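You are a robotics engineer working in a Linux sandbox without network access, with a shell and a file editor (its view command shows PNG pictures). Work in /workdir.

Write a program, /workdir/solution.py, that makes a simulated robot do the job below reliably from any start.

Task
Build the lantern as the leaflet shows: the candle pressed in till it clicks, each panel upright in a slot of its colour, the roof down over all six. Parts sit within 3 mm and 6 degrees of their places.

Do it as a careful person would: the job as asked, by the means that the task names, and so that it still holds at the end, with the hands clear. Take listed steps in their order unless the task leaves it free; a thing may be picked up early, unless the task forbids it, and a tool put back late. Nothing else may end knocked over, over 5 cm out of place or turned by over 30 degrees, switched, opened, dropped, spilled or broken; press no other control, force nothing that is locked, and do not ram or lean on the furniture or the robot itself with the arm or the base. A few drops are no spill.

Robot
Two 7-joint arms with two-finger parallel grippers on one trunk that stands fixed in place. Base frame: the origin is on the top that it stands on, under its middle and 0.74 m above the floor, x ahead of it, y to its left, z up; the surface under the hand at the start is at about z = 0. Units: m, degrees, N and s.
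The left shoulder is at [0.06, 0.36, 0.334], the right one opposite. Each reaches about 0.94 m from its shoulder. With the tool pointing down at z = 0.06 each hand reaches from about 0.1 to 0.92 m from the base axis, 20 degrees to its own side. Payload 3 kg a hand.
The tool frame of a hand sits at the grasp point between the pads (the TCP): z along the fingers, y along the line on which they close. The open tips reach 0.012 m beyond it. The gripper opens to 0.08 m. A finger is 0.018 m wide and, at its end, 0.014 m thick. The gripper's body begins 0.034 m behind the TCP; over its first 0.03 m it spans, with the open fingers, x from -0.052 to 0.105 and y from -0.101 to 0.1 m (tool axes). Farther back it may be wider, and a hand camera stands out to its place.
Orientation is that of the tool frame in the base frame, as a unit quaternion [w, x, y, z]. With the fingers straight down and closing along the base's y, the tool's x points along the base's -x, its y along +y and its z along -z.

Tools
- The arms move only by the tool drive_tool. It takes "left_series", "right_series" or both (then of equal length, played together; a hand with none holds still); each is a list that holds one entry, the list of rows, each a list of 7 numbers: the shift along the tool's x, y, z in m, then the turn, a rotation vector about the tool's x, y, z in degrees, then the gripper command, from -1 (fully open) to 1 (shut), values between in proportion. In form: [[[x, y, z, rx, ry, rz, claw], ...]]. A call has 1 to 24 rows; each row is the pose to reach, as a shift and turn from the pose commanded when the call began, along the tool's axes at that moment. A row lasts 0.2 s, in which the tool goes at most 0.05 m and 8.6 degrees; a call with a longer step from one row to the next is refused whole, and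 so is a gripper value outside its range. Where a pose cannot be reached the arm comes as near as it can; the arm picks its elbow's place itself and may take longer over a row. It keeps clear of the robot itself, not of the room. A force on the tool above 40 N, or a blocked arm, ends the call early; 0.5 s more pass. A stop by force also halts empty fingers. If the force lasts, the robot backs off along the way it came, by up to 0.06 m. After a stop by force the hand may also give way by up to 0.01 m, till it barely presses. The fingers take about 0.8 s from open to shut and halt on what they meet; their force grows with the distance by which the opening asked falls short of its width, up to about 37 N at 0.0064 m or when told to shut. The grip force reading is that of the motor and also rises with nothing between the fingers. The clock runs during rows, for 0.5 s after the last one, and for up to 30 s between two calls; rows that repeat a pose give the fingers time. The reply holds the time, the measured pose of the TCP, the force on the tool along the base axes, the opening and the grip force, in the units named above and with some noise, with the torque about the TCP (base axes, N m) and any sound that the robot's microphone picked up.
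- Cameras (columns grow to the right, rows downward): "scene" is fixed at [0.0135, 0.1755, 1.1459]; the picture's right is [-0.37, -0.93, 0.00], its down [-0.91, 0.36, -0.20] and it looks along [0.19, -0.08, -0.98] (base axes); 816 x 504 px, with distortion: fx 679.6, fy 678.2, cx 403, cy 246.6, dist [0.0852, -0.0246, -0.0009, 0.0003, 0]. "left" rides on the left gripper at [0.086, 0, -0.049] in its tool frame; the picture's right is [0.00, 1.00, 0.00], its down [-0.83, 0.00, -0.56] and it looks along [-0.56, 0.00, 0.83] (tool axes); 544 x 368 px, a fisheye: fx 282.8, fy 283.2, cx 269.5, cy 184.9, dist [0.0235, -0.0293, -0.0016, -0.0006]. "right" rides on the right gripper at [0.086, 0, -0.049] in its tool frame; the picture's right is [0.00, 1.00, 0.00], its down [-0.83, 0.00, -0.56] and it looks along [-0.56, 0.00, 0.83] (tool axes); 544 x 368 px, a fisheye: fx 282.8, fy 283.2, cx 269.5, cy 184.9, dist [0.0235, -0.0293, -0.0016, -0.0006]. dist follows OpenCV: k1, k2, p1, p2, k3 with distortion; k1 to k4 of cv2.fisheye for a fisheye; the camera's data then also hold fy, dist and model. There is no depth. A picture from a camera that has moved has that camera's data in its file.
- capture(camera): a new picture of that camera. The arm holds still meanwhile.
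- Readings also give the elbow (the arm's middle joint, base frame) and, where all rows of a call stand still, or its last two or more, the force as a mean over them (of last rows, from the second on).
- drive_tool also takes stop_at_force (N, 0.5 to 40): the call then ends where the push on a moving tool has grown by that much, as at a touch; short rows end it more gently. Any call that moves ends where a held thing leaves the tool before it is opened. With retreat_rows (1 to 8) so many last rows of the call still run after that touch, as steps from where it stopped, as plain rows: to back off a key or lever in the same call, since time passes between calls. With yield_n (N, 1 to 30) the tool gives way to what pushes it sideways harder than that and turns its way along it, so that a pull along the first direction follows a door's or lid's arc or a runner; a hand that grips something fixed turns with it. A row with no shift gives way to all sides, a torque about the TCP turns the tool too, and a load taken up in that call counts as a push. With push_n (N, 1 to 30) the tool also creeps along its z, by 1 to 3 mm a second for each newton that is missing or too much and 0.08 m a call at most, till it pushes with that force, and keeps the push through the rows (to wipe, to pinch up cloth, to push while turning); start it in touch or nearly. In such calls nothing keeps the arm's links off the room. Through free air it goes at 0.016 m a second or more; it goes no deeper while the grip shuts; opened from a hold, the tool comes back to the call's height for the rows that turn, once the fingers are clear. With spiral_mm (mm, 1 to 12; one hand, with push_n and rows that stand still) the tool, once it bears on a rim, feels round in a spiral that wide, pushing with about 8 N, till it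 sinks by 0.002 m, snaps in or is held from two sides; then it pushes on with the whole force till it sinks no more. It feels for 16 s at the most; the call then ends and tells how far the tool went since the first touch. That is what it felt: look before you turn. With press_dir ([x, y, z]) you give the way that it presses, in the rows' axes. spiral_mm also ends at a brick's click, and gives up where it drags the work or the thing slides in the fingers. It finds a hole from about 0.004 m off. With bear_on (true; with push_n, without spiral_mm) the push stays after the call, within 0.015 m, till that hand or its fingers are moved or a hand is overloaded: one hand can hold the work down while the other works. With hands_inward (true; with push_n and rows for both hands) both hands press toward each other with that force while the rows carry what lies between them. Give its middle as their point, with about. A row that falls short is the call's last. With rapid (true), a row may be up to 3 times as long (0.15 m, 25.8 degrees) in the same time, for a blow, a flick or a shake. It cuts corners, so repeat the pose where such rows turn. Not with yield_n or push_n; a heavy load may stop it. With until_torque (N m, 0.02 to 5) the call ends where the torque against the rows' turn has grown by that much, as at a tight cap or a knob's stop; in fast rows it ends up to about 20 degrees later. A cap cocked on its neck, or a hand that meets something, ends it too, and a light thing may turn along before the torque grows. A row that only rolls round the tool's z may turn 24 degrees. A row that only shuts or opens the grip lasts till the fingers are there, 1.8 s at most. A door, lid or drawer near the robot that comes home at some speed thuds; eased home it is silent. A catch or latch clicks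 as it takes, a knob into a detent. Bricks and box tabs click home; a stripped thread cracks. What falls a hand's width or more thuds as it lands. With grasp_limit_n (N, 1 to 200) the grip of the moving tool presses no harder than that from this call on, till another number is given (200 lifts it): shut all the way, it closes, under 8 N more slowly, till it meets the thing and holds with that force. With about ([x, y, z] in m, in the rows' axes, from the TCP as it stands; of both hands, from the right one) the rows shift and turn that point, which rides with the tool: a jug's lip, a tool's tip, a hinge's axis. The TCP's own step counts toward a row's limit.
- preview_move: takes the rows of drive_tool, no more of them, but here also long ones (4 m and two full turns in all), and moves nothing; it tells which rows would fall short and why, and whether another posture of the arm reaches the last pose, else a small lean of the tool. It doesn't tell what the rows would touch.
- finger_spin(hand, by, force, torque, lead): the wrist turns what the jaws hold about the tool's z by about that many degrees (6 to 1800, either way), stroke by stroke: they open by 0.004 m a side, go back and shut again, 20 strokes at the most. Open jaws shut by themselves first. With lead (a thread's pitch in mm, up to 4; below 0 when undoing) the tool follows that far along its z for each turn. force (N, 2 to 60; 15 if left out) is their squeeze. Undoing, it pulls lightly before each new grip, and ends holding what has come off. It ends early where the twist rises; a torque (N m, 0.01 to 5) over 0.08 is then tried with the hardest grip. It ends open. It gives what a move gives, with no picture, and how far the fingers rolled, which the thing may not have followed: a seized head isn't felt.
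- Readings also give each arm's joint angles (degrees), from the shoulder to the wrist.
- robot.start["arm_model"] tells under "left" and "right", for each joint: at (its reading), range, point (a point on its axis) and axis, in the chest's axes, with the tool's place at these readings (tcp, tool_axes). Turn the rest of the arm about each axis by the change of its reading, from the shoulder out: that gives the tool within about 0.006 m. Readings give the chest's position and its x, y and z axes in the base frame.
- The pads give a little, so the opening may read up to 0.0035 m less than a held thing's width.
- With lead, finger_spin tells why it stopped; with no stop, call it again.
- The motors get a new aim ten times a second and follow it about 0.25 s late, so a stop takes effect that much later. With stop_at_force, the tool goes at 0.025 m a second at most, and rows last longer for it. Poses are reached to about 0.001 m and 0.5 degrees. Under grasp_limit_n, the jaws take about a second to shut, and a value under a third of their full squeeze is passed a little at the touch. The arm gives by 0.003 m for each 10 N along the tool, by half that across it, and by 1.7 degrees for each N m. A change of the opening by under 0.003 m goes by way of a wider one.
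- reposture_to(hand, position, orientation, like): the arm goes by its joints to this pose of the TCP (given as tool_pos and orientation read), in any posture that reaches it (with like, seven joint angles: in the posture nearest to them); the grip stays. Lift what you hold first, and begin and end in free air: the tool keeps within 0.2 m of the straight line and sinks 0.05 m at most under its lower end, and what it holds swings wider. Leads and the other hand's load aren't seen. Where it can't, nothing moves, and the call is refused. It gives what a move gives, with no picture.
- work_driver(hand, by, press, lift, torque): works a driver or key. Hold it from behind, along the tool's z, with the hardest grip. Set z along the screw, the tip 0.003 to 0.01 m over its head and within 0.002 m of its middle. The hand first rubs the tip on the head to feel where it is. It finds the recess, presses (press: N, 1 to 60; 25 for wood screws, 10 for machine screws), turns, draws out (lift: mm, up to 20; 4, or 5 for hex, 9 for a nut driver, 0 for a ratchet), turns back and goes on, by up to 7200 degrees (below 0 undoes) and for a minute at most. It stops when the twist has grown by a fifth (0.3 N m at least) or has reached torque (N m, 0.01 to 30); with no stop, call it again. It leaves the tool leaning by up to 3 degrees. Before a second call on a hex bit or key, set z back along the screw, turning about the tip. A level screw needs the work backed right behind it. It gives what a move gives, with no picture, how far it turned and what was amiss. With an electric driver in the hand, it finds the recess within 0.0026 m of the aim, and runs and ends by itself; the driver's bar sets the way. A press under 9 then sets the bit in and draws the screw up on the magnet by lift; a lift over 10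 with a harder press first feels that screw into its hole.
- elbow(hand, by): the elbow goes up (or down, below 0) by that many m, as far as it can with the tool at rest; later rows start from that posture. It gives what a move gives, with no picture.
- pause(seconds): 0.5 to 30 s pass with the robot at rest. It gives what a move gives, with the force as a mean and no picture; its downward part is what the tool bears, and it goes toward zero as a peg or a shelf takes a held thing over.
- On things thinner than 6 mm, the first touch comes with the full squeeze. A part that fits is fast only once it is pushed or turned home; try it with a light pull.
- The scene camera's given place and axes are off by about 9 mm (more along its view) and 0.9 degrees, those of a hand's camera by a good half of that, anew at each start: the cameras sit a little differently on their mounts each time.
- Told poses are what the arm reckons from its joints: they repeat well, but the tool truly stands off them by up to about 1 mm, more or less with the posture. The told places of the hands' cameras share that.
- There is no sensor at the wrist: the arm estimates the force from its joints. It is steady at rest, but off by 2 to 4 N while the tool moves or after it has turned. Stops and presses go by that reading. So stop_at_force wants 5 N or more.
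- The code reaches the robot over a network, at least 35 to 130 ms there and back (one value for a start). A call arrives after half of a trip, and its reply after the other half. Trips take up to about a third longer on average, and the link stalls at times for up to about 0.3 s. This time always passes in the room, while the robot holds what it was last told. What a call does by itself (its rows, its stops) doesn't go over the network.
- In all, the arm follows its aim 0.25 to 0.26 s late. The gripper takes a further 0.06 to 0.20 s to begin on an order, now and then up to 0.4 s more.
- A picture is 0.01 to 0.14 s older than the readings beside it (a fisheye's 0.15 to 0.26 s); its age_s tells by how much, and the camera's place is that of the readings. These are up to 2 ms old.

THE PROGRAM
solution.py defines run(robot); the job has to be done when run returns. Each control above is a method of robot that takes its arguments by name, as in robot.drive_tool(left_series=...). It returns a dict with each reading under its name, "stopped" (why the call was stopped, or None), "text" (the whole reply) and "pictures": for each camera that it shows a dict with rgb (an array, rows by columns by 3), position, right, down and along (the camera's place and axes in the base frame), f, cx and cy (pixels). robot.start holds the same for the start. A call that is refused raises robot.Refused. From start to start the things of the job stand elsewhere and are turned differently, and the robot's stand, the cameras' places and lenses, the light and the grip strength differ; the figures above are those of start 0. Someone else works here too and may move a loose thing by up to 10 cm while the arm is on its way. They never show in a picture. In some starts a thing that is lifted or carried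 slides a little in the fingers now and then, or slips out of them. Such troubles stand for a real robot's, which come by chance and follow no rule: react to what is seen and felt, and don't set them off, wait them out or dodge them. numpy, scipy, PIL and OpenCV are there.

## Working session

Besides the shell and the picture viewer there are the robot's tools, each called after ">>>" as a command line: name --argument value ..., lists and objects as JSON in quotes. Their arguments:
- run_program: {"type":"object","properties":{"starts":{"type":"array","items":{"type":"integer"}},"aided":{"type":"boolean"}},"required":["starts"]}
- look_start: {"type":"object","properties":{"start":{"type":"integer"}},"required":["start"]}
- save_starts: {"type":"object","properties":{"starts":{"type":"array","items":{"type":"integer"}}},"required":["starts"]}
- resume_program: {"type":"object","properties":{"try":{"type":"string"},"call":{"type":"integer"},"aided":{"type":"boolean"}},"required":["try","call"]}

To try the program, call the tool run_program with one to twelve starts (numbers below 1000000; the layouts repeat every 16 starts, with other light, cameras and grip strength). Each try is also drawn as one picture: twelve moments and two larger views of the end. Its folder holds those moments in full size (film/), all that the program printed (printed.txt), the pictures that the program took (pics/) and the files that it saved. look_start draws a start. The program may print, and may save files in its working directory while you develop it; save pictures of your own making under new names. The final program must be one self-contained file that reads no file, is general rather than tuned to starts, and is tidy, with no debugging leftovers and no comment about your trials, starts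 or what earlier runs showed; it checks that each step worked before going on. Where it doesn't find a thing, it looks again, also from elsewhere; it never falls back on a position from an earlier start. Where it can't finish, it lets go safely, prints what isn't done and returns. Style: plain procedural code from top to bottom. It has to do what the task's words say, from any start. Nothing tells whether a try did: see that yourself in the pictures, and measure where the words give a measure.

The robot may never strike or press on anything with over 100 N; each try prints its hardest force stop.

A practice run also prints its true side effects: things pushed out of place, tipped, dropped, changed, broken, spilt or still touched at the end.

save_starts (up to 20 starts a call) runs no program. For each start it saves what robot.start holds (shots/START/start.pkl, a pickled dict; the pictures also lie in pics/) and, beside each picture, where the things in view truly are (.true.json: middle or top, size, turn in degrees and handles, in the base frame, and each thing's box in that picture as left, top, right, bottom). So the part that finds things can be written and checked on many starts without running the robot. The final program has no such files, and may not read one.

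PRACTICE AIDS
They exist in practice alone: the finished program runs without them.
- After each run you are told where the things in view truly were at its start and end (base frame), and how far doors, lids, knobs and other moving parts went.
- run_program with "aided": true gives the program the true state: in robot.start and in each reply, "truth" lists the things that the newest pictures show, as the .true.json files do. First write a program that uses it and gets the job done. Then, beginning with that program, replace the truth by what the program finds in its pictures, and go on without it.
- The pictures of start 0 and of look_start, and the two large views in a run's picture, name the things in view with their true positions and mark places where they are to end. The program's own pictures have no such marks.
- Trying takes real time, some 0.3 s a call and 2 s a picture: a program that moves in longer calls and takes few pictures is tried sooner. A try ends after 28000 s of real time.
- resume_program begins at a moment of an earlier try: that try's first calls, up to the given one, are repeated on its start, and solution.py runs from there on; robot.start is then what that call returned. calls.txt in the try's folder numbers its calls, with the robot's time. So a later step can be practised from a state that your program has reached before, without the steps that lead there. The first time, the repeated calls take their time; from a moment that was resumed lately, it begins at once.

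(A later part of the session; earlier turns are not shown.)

View /workdir/view/a.png

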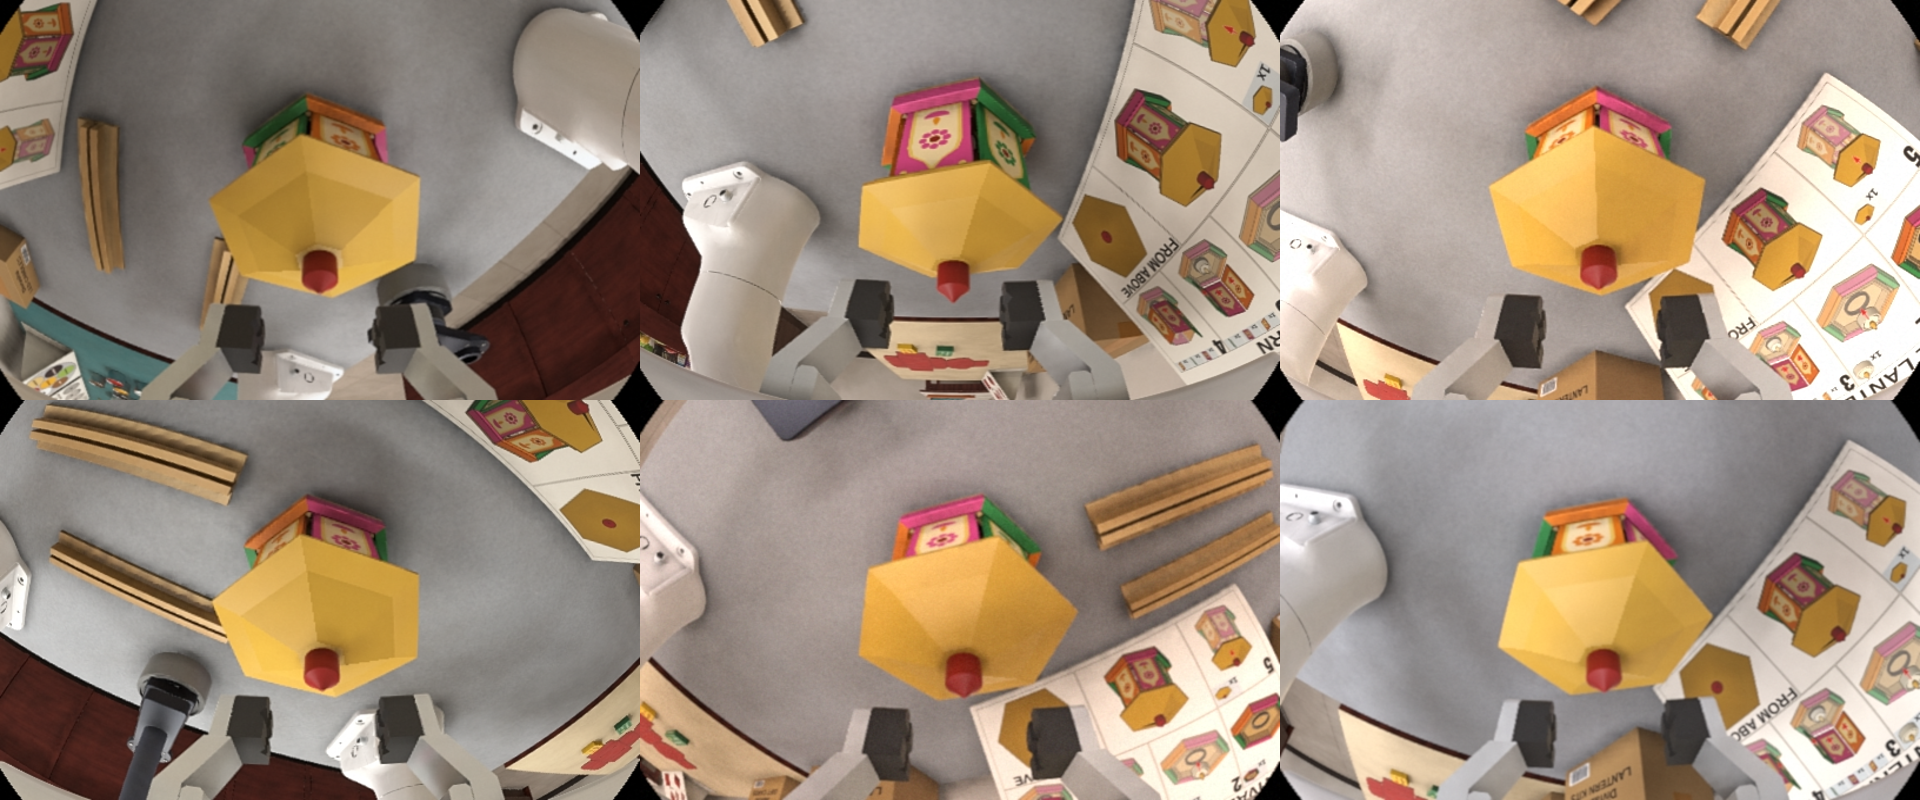

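View /workdir/runs/045_start142/film.png

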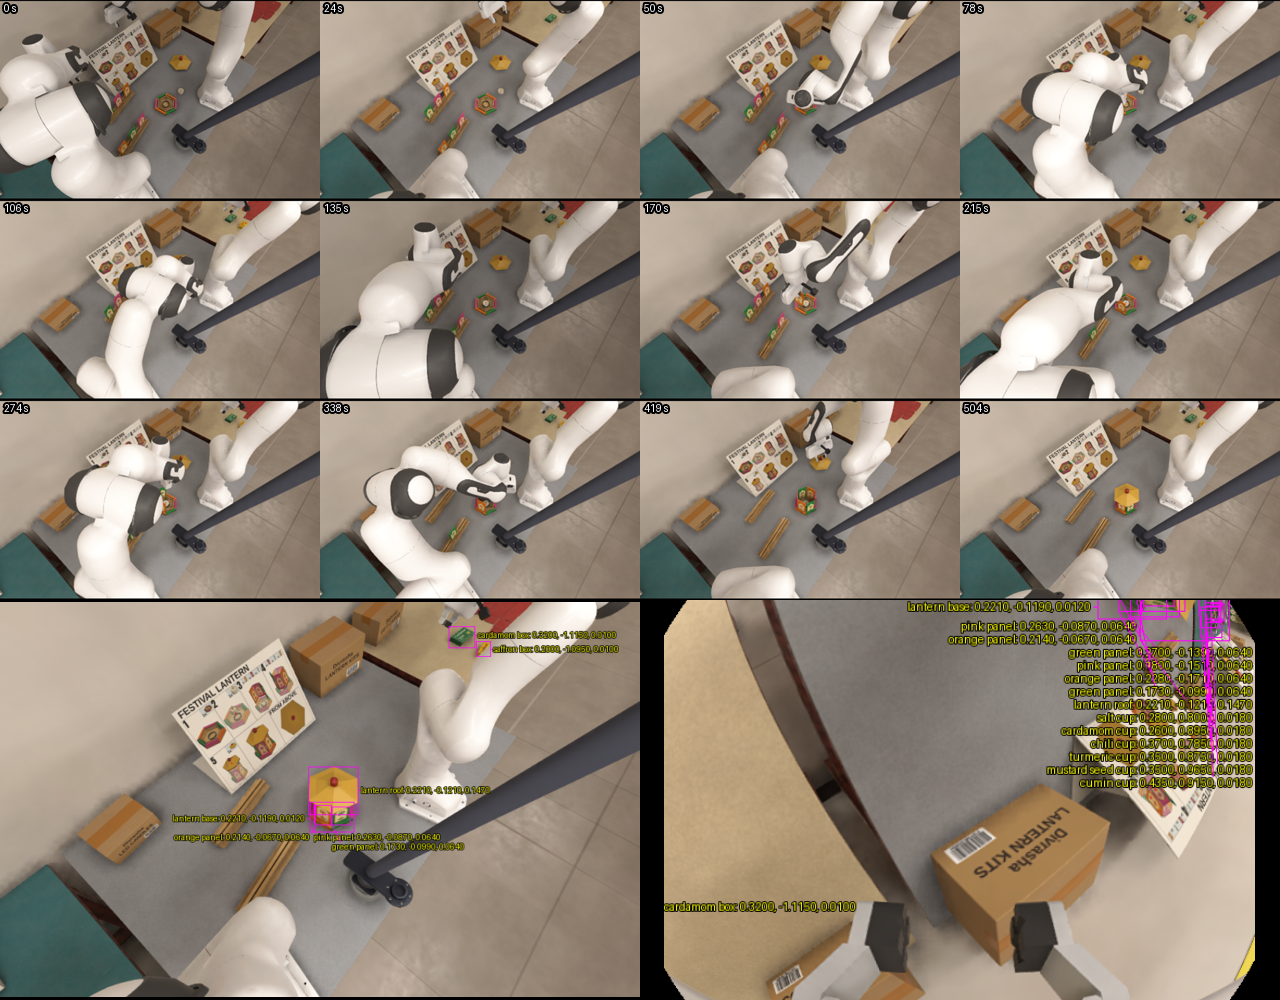

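>>> run_program --starts '[148,149,150,151,152,153]'

```text
start 148: the program ran to its end; ended at 662 s after 358 calls; force stops 0; side effects: none; picture: runs/046_start148/film.png
truly, at the start (base frame, m): lantern base middle [0.186, 0.054, 0.012], turned -81.0 degrees; pink panel middle [0.232, 0.22, 0.064], turned -114.0 degrees; orange panel middle [0.303, 0.376, 0.064], turned -114.0 degrees; green panel middle [0.399, 0.311, 0.064], turned -79.0 degrees; pink panel middle [0.416, 0.227, 0.064], turned -79.0 degrees; orange panel middle [0.433, 0.143, 0.064], turned -79.0 degrees; green panel middle [0.267, 0.298, 0.064], turned -114.0 degrees; lantern roof middle [0.312, -0.322, 0.034], turned -147.0 degrees; battery candle middle [0.417, -0.058, 0.02], turned -47.0 degrees; leaflet middle [0.59, -0.001, 0.133], turned -89.0 degrees; candle carton middle [0.64, 0.485, 0.035], turned -84.0 degrees; panel holder middle [0.416, 0.227, 0.012], turned -79.0 degrees; panel holder middle [0.267, 0.298, 0.012], turned -114.0 degrees
truly, at the end (base frame, m): lantern base middle [0.23, 0.054, 0.012], turned -81.0 degrees; pink panel middle [0.282, 0.062, 0.064], turned -81.0 degrees; orange panel middle [0.248, 0.103, 0.064], turned 159.0 degrees; green panel middle [0.263, 0.013, 0.064], turned -141.0 degrees; orange panel middle [0.211, 0.005, 0.064], turned -21.0 degrees; lantern roof middle [0.231, 0.054, 0.147], turned -141.0 degrees; battery candle middle [0.23, 0.054, 0.026], turned 47.0 degrees; saffron box middle [0.2, -0.945, 0.01], turned -82.0 degrees; cardamom box middle [0.32, -0.965, 0.01], turned -96.0 degrees
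the candle is not where it was
the roof slipped out of the fingers

start 149: the program ran to its end; ended at 729 s after 418 calls; force stops 0; side effects: none; picture: runs/046_start149/film.png
truly, at the start (base frame, m): lantern base middle [0.295, -0.192, 0.012], turned -87.0 degrees; pink panel middle [0.109, 0.056, 0.064], turned -111.0 degrees; orange panel middle [0.171, 0.217, 0.064], turned -111.0 degrees; green panel middle [0.39, 0.179, 0.064], turned -105.0 degrees; pink panel middle [0.368, 0.095, 0.064], turned -105.0 degrees; orange panel middle [0.347, 0.012, 0.064], turned -105.0 degrees; green panel middle [0.14, 0.137, 0.064], turned -111.0 degrees; lantern roof middle [0.29, -0.431, 0.034], turned -180.0 degrees; battery candle middle [0.083, -0.162, 0.02], turned 39.0 degrees; leaflet middle [0.556, -0.207, 0.133], turned -87.0 degrees; candle carton middle [0.59, 0.335, 0.035], turned -84.0 degrees; lantern kit carton middle [0.58, -0.595, 0.075], turned -94.0 degrees; panel holder middle [0.368, 0.095, 0.012], turned -105.0 degrees
truly, at the end (base frame, m): lantern base middle [0.295, -0.193, 0.012], turned -87.0 degrees; pink panel middle [0.155, 0.042, 0.064], turned -99.0 degrees; orange panel middle [0.362, 0.351, 0.002], turned -90.0 degrees; green panel middle [0.39, 0.179, 0.064], turned -104.0 degrees; pink panel middle [0.348, -0.19, 0.064], turned -87.0 degrees; orange panel middle [0.319, -0.146, 0.064], turned -27.0 degrees; green panel middle [0.169, 0.128, 0.064], turned -99.0 degrees; lantern roof middle [0.29, -0.431, 0.034], turned -180.0 degrees; battery candle middle [0.295, -0.193, 0.026], turned 43.0 degrees; salt cup middle [0.23, 0.8, 0.018], turned -90.0 degrees; chili cup middle [0.32, 0.785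, 0.018], turned -90.0 degrees; cardamom cup middle [0.21, 0.895, 0.018], turned -90.0 degrees; turmeric cup middle [0.3, 0.875, 0.018], turned -90.0 degrees; mustard seed cup middle [0.3, 0.965, 0.018], turned -90.0 degrees; cumin cup middle [0.385, 0.915, 0.018], turned -90.0 degrees; candle carton middle [0.59, 0.335, 0.035], turned -84.0 degrees
the candle is not where it was
the orange panel slipped out of the fingers
the orange panel is not to be made out in the fingers
the orange panel is not to be made out in the fingers
the orange panel is not to be made out in the fingers
the orange panel is not to be made out in the fingers
the orange panel is not to be made out in the fingers
the orange panel is not to be made out in the fingers
Not done: the green panel, the orange panel, the pink panel, the green panel, the roof.

start 150: the program ran to its end; ended at 12404 s after 8065 calls; force stops 0; side effects: none; picture: runs/046_start150/film.png
truly, at the start (base frame, m): lantern base middle [0.335, -0.149, 0.012], turned -130.0 degrees; pink panel middle [0.294, 0.039, 0.064], turned -65.0 degrees; orange panel middle [0.22, 0.195, 0.064], turned -65.0 degrees; green panel middle [0.384, 0.197, 0.064], turned -91.0 degrees; pink panel middle [0.383, 0.111, 0.064], turned -91.0 degrees; orange panel middle [0.383, 0.025, 0.064], turned -91.0 degrees; green panel middle [0.257, 0.117, 0.064], turned -65.0 degrees; lantern roof middle [0.404, -0.539, 0.034], turned 47.0 degrees; battery candle middle [0.163, -0.175, 0.02], turned -88.0 degrees; leaflet middle [0.598, -0.039, 0.133], turned -93.0 degrees; candle carton middle [0.64, 0.335, 0.035], turned -84.0 degrees; panel holder middle [0.383, 0.111, 0.012], turned -91.0 degrees; panel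 holder middle [0.257, 0.117, 0.012], turned -65.0 degrees; lantern kit carton middle [0.63, -0.595, 0.075], turned -94.0 degrees
truly, at the end (base frame, m): lantern base middle [0.389, -0.28, 0.012], turned -133.0 degrees; pink panel middle [0.455, 0.124, 0.027], turned 9.0 degrees; orange panel middle [0.439, -0.265, 0.064], turned -73.0 degrees; green panel middle [0.378, -0.331, 0.064], turned 167.0 degrees; pink panel middle [0.427, -0.316, 0.064], turned -133.0 degrees; orange panel middle [0.339, -0.295, 0.064], turned -73.0 degrees; green panel middle [0.401, -0.229, 0.064], turned -13.0 degrees; lantern roof middle [0.404, -0.539, 0.034], turned 47.0 degrees; battery candle middle [0.389, -0.28, 0.026], turned -61.0 degrees; saffron box middle [0.2, -1.095, 0.01], turned -82.0 degrees; cardamom box middle [0.32, -1.115, 0.01], turned -96.0 degrees; leaflet middle [0.598, -0.039, 0.133], turned -93.0 degrees
the orange panel slipped out of the fingers
the base is not where it was
the pink panel slipped out of the fingers
neither hand can get the orange panel
neither hand can get the pink panel
Not done: the pink panel, the roof.

start 151: the program ran to its end; ended at 467 s after 257 calls; force stops 0; side effects: none; picture: runs/046_start151/film.png
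truly, at the start (base frame, m): lantern base middle [0.267, -0.175, 0.012], turned 46.0 degrees; pink panel middle [0.171, 0.024, 0.064], turned -104.0 degrees; orange panel middle [0.213, 0.19, 0.064], turned -104.0 degrees; green panel middle [0.368, 0.214, 0.064], turned -89.0 degrees; pink panel middle [0.369, 0.128, 0.064], turned -89.0 degrees; orange panel middle [0.37, 0.042, 0.064], turned -89.0 degrees; green panel middle [0.192, 0.107, 0.064], turned -104.0 degrees; lantern roof middle [0.416, -0.585, 0.034], turned 85.0 degrees; battery candle middle [0.244, -0.388, 0.02], turned -137.0 degrees; leaflet middle [0.594, -0.156, 0.133], turned -91.0 degrees; candle carton middle [0.64, 0.285, 0.035], turned -84.0 degrees; panel holder middle [0.369, 0.128, 0.012], turned -89.0 degrees; lantern kit carton middle [0.63, -0.645, 0.075], turned -94.0 degrees
truly, at the end (base frame, m): lantern base middle [0.268, -0.176, 0.012], turned 46.0 degrees; pink panel middle [0.306, -0.212, 0.064], turned -134.0 degrees; orange panel middle [0.318, -0.162, 0.064], turned -74.0 degrees; green panel middle [0.255, -0.227, 0.064], turned 166.0 degrees; pink panel middle [0.23, -0.14, 0.064], turned -134.0 degrees; orange panel middle [0.218, -0.191, 0.064], turned 106.0 degrees; green panel middle [0.28, -0.125, 0.064], turned 166.0 degrees; lantern roof middle [0.268, -0.176, 0.147], turned -134.0 degrees; battery candle middle [0.268, -0.176, 0.026], turned 149.0 degrees; salt cup middle [0.28, 0.75, 0.018], turned -90.0 degrees; cardamom cup middle [0.26, 0.845, 0.018], turned -90.0 degrees; turmeric cup middle [0.35, 0.825, 0.018], turned -90.0 degrees; chili cup middle [0.37, 0.735, 0.018], turned -90.0 degrees; mustard seed cup middle [0.35, 0.915, 0.018], turned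 -90.0 degrees; cumin cup middle [0.435, 0.865, 0.018], turned -90.0 degrees; lantern kit carton middle [0.63, -0.645, 0.075], turned -94.0 degrees

start 152: the program ran to its end; ended at 521 s after 275 calls; force stops 0; side effects: none; picture: runs/046_start152/film.png
truly, at the start (base frame, m): lantern base middle [0.181, -0.156, 0.012], turned -98.0 degrees; pink panel middle [0.25, 0.039, 0.064], turned -80.0 degrees; orange panel middle [0.22, 0.209, 0.064], turned -80.0 degrees; green panel middle [0.348, 0.255, 0.064], turned -83.0 degrees; pink panel middle [0.358, 0.17, 0.064], turned -83.0 degrees; orange panel middle [0.368, 0.085, 0.064], turned -83.0 degrees; green panel middle [0.235, 0.124, 0.064], turned -80.0 degrees; lantern roof middle [0.243, -0.463, 0.034], turned 56.0 degrees; battery candle middle [0.355, -0.167, 0.02], turned -122.0 degrees; leaflet middle [0.537, -0.054, 0.133], turned -97.0 degrees; candle carton middle [0.59, 0.335, 0.035], turned -84.0 degrees; panel holder middle [0.358, 0.17, 0.012], turned -83.0 degrees; lantern kit carton middle [0.58, -0.595, 0.075], turned -94.0 degrees
truly, at the end (base frame, m): lantern base middle [0.215, -0.095, 0.012], turned -99.0 degrees; pink panel middle [0.163, -0.087, 0.064], turned -99.0 degrees; orange panel middle [0.248, -0.054, 0.064], turned -39.0 degrees; green panel middle [0.235, -0.144, 0.064], turned -158.0 degrees; pink panel middle [0.267, -0.103, 0.064], turned -98.0 degrees; orange panel middle [0.182, -0.136, 0.064], turned -39.0 degrees; green panel middle [0.196, -0.046, 0.064], turned -159.0 degrees; lantern roof middle [0.215, -0.094, 0.147], turned 142.0 degrees; battery candle middle [0.215, -0.095, 0.026], turned -140.0 degrees; chili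 cup middle [0.32, 0.785, 0.018], turned -90.0 degrees; salt cup middle [0.23, 0.8, 0.018], turned -90.0 degrees; turmeric cup middle [0.3, 0.875, 0.018], turned -90.0 degrees; cardamom cup middle [0.21, 0.895, 0.018], turned -90.0 degrees; cumin cup middle [0.385, 0.915, 0.018], turned -90.0 degrees; mustard seed cup middle [0.3, 0.965, 0.018], turned -90.0 degrees; lantern kit carton middle [0.58, -0.595, 0.075], turned -94.0 degrees

start 153: the program ran to its end; ended at 551 s after 278 calls; force stops 0; side effects: none; picture: runs/046_start153/film.png
truly, at the start (base frame, m): lantern base middle [0.175, -0.173, 0.012], turned 157.0 degrees; pink panel middle [0.177, 0.026, 0.064], turned -88.0 degrees; orange panel middle [0.171, 0.198, 0.064], turned -88.0 degrees; green panel middle [0.352, 0.261, 0.064], turned -72.0 degrees; pink panel middle [0.378, 0.179, 0.064], turned -72.0 degrees; orange panel middle [0.404, 0.097, 0.064], turned -72.0 degrees; green panel middle [0.174, 0.112, 0.064], turned -88.0 degrees; lantern roof middle [0.351, -0.458, 0.034], turned -77.0 degrees; battery candle middle [0.329, -0.05, 0.02], turned 10.0 degrees; leaflet middle [0.571, -0.136, 0.133], turned -87.0 degrees; panel holder middle [0.378, 0.179, 0.012], turned -72.0 degrees; candle carton middle [0.64, 0.435, 0.035], turned -84.0 degrees
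truly, at the end (base frame, m): lantern base middle [0.236, -0.137, 0.012], turned 157.0 degrees; pink panel middle [0.215, -0.185, 0.064], turned -23.0 degrees; orange panel middle [0.205, -0.095, 0.064], turned -143.0 degrees; green panel middle [0.184, -0.143, 0.064], turned -83.0 degrees; pink panel middle [0.257, -0.089, 0.064], turned -23.0 degrees; orange panel middle [0.267, -0.179, 0.064], turned -143.0 degrees; green panel middle [0.288, -0.132, 0.064], turned -83.0 degrees; lantern roof middle [0.237, -0.136, 0.147], turned -24.0 degrees; battery candle middle [0.236, -0.137, 0.026], turned 26.0 degrees; salt cup middle [0.28, 0.9, 0.018], turned -90.0 degrees; chili cup middle [0.37, 0.885, 0.018], turned -90.0 degrees; saffron box middle [0.2, -0.995, 0.01], turned -82.0 degrees; cardamom box middle [0.32, -1.015, 0.01], turned -96.0 degrees; cardamom cup middle [0.26, 0.995, 0.018], turned -90.0 degrees; turmeric cup middle [0.35, 0.975, 0.018], turned -90.0 degrees; gift card carton middle [0.64, -0.845, 0.055], turned -86.0 degrees
```

```bash
cd /workdir; md5sum solution.py old/solution_final_a.py; cd runs/046_start150; awk '{print $4}' calls.txt | sort | uniq -c; sed -n '4000,4024p' calls.txt; ls pics | wc -l
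```

```text
16aecae1747492e2b4b880283aa2a099  solution.py
16aecae1747492e2b4b880283aa2a099  old/solution_final_a.py
   1058 capture
   5379 drive_tool
   1058 pause
    570 reposture_to
4000 6132.8 s drive_tool
4001 6133.8 s drive_tool
4002 6134.8 s pause
4003 6134.9 s capture
4004 6136.0 s drive_tool
4005 6150.2 s drive_tool
4006 6151.4 s reposture_to
4007 6156.0 s drive_tool
4008 6157.1 s pause
4009 6157.1 s capture
4010 6159.4 s drive_tool
4011 6161.4 s drive_tool
4012 6162.6 s drive_tool
4013 6163.9 s drive_tool
4014 6165.5 s drive_tool
4015 6168.4 s reposture_to
4016 6172.9 s drive_tool
4017 6174.0 s pause
4018 6174.0 s capture
4019 6176.3 s drive_tool
4020 6177.6 s drive_tool
4021 6178.7 s drive_tool
4022 6179.8 s drive_tool
4023 6180.6 s drive_tool
4024 6182.6 s drive_tool
2122
```

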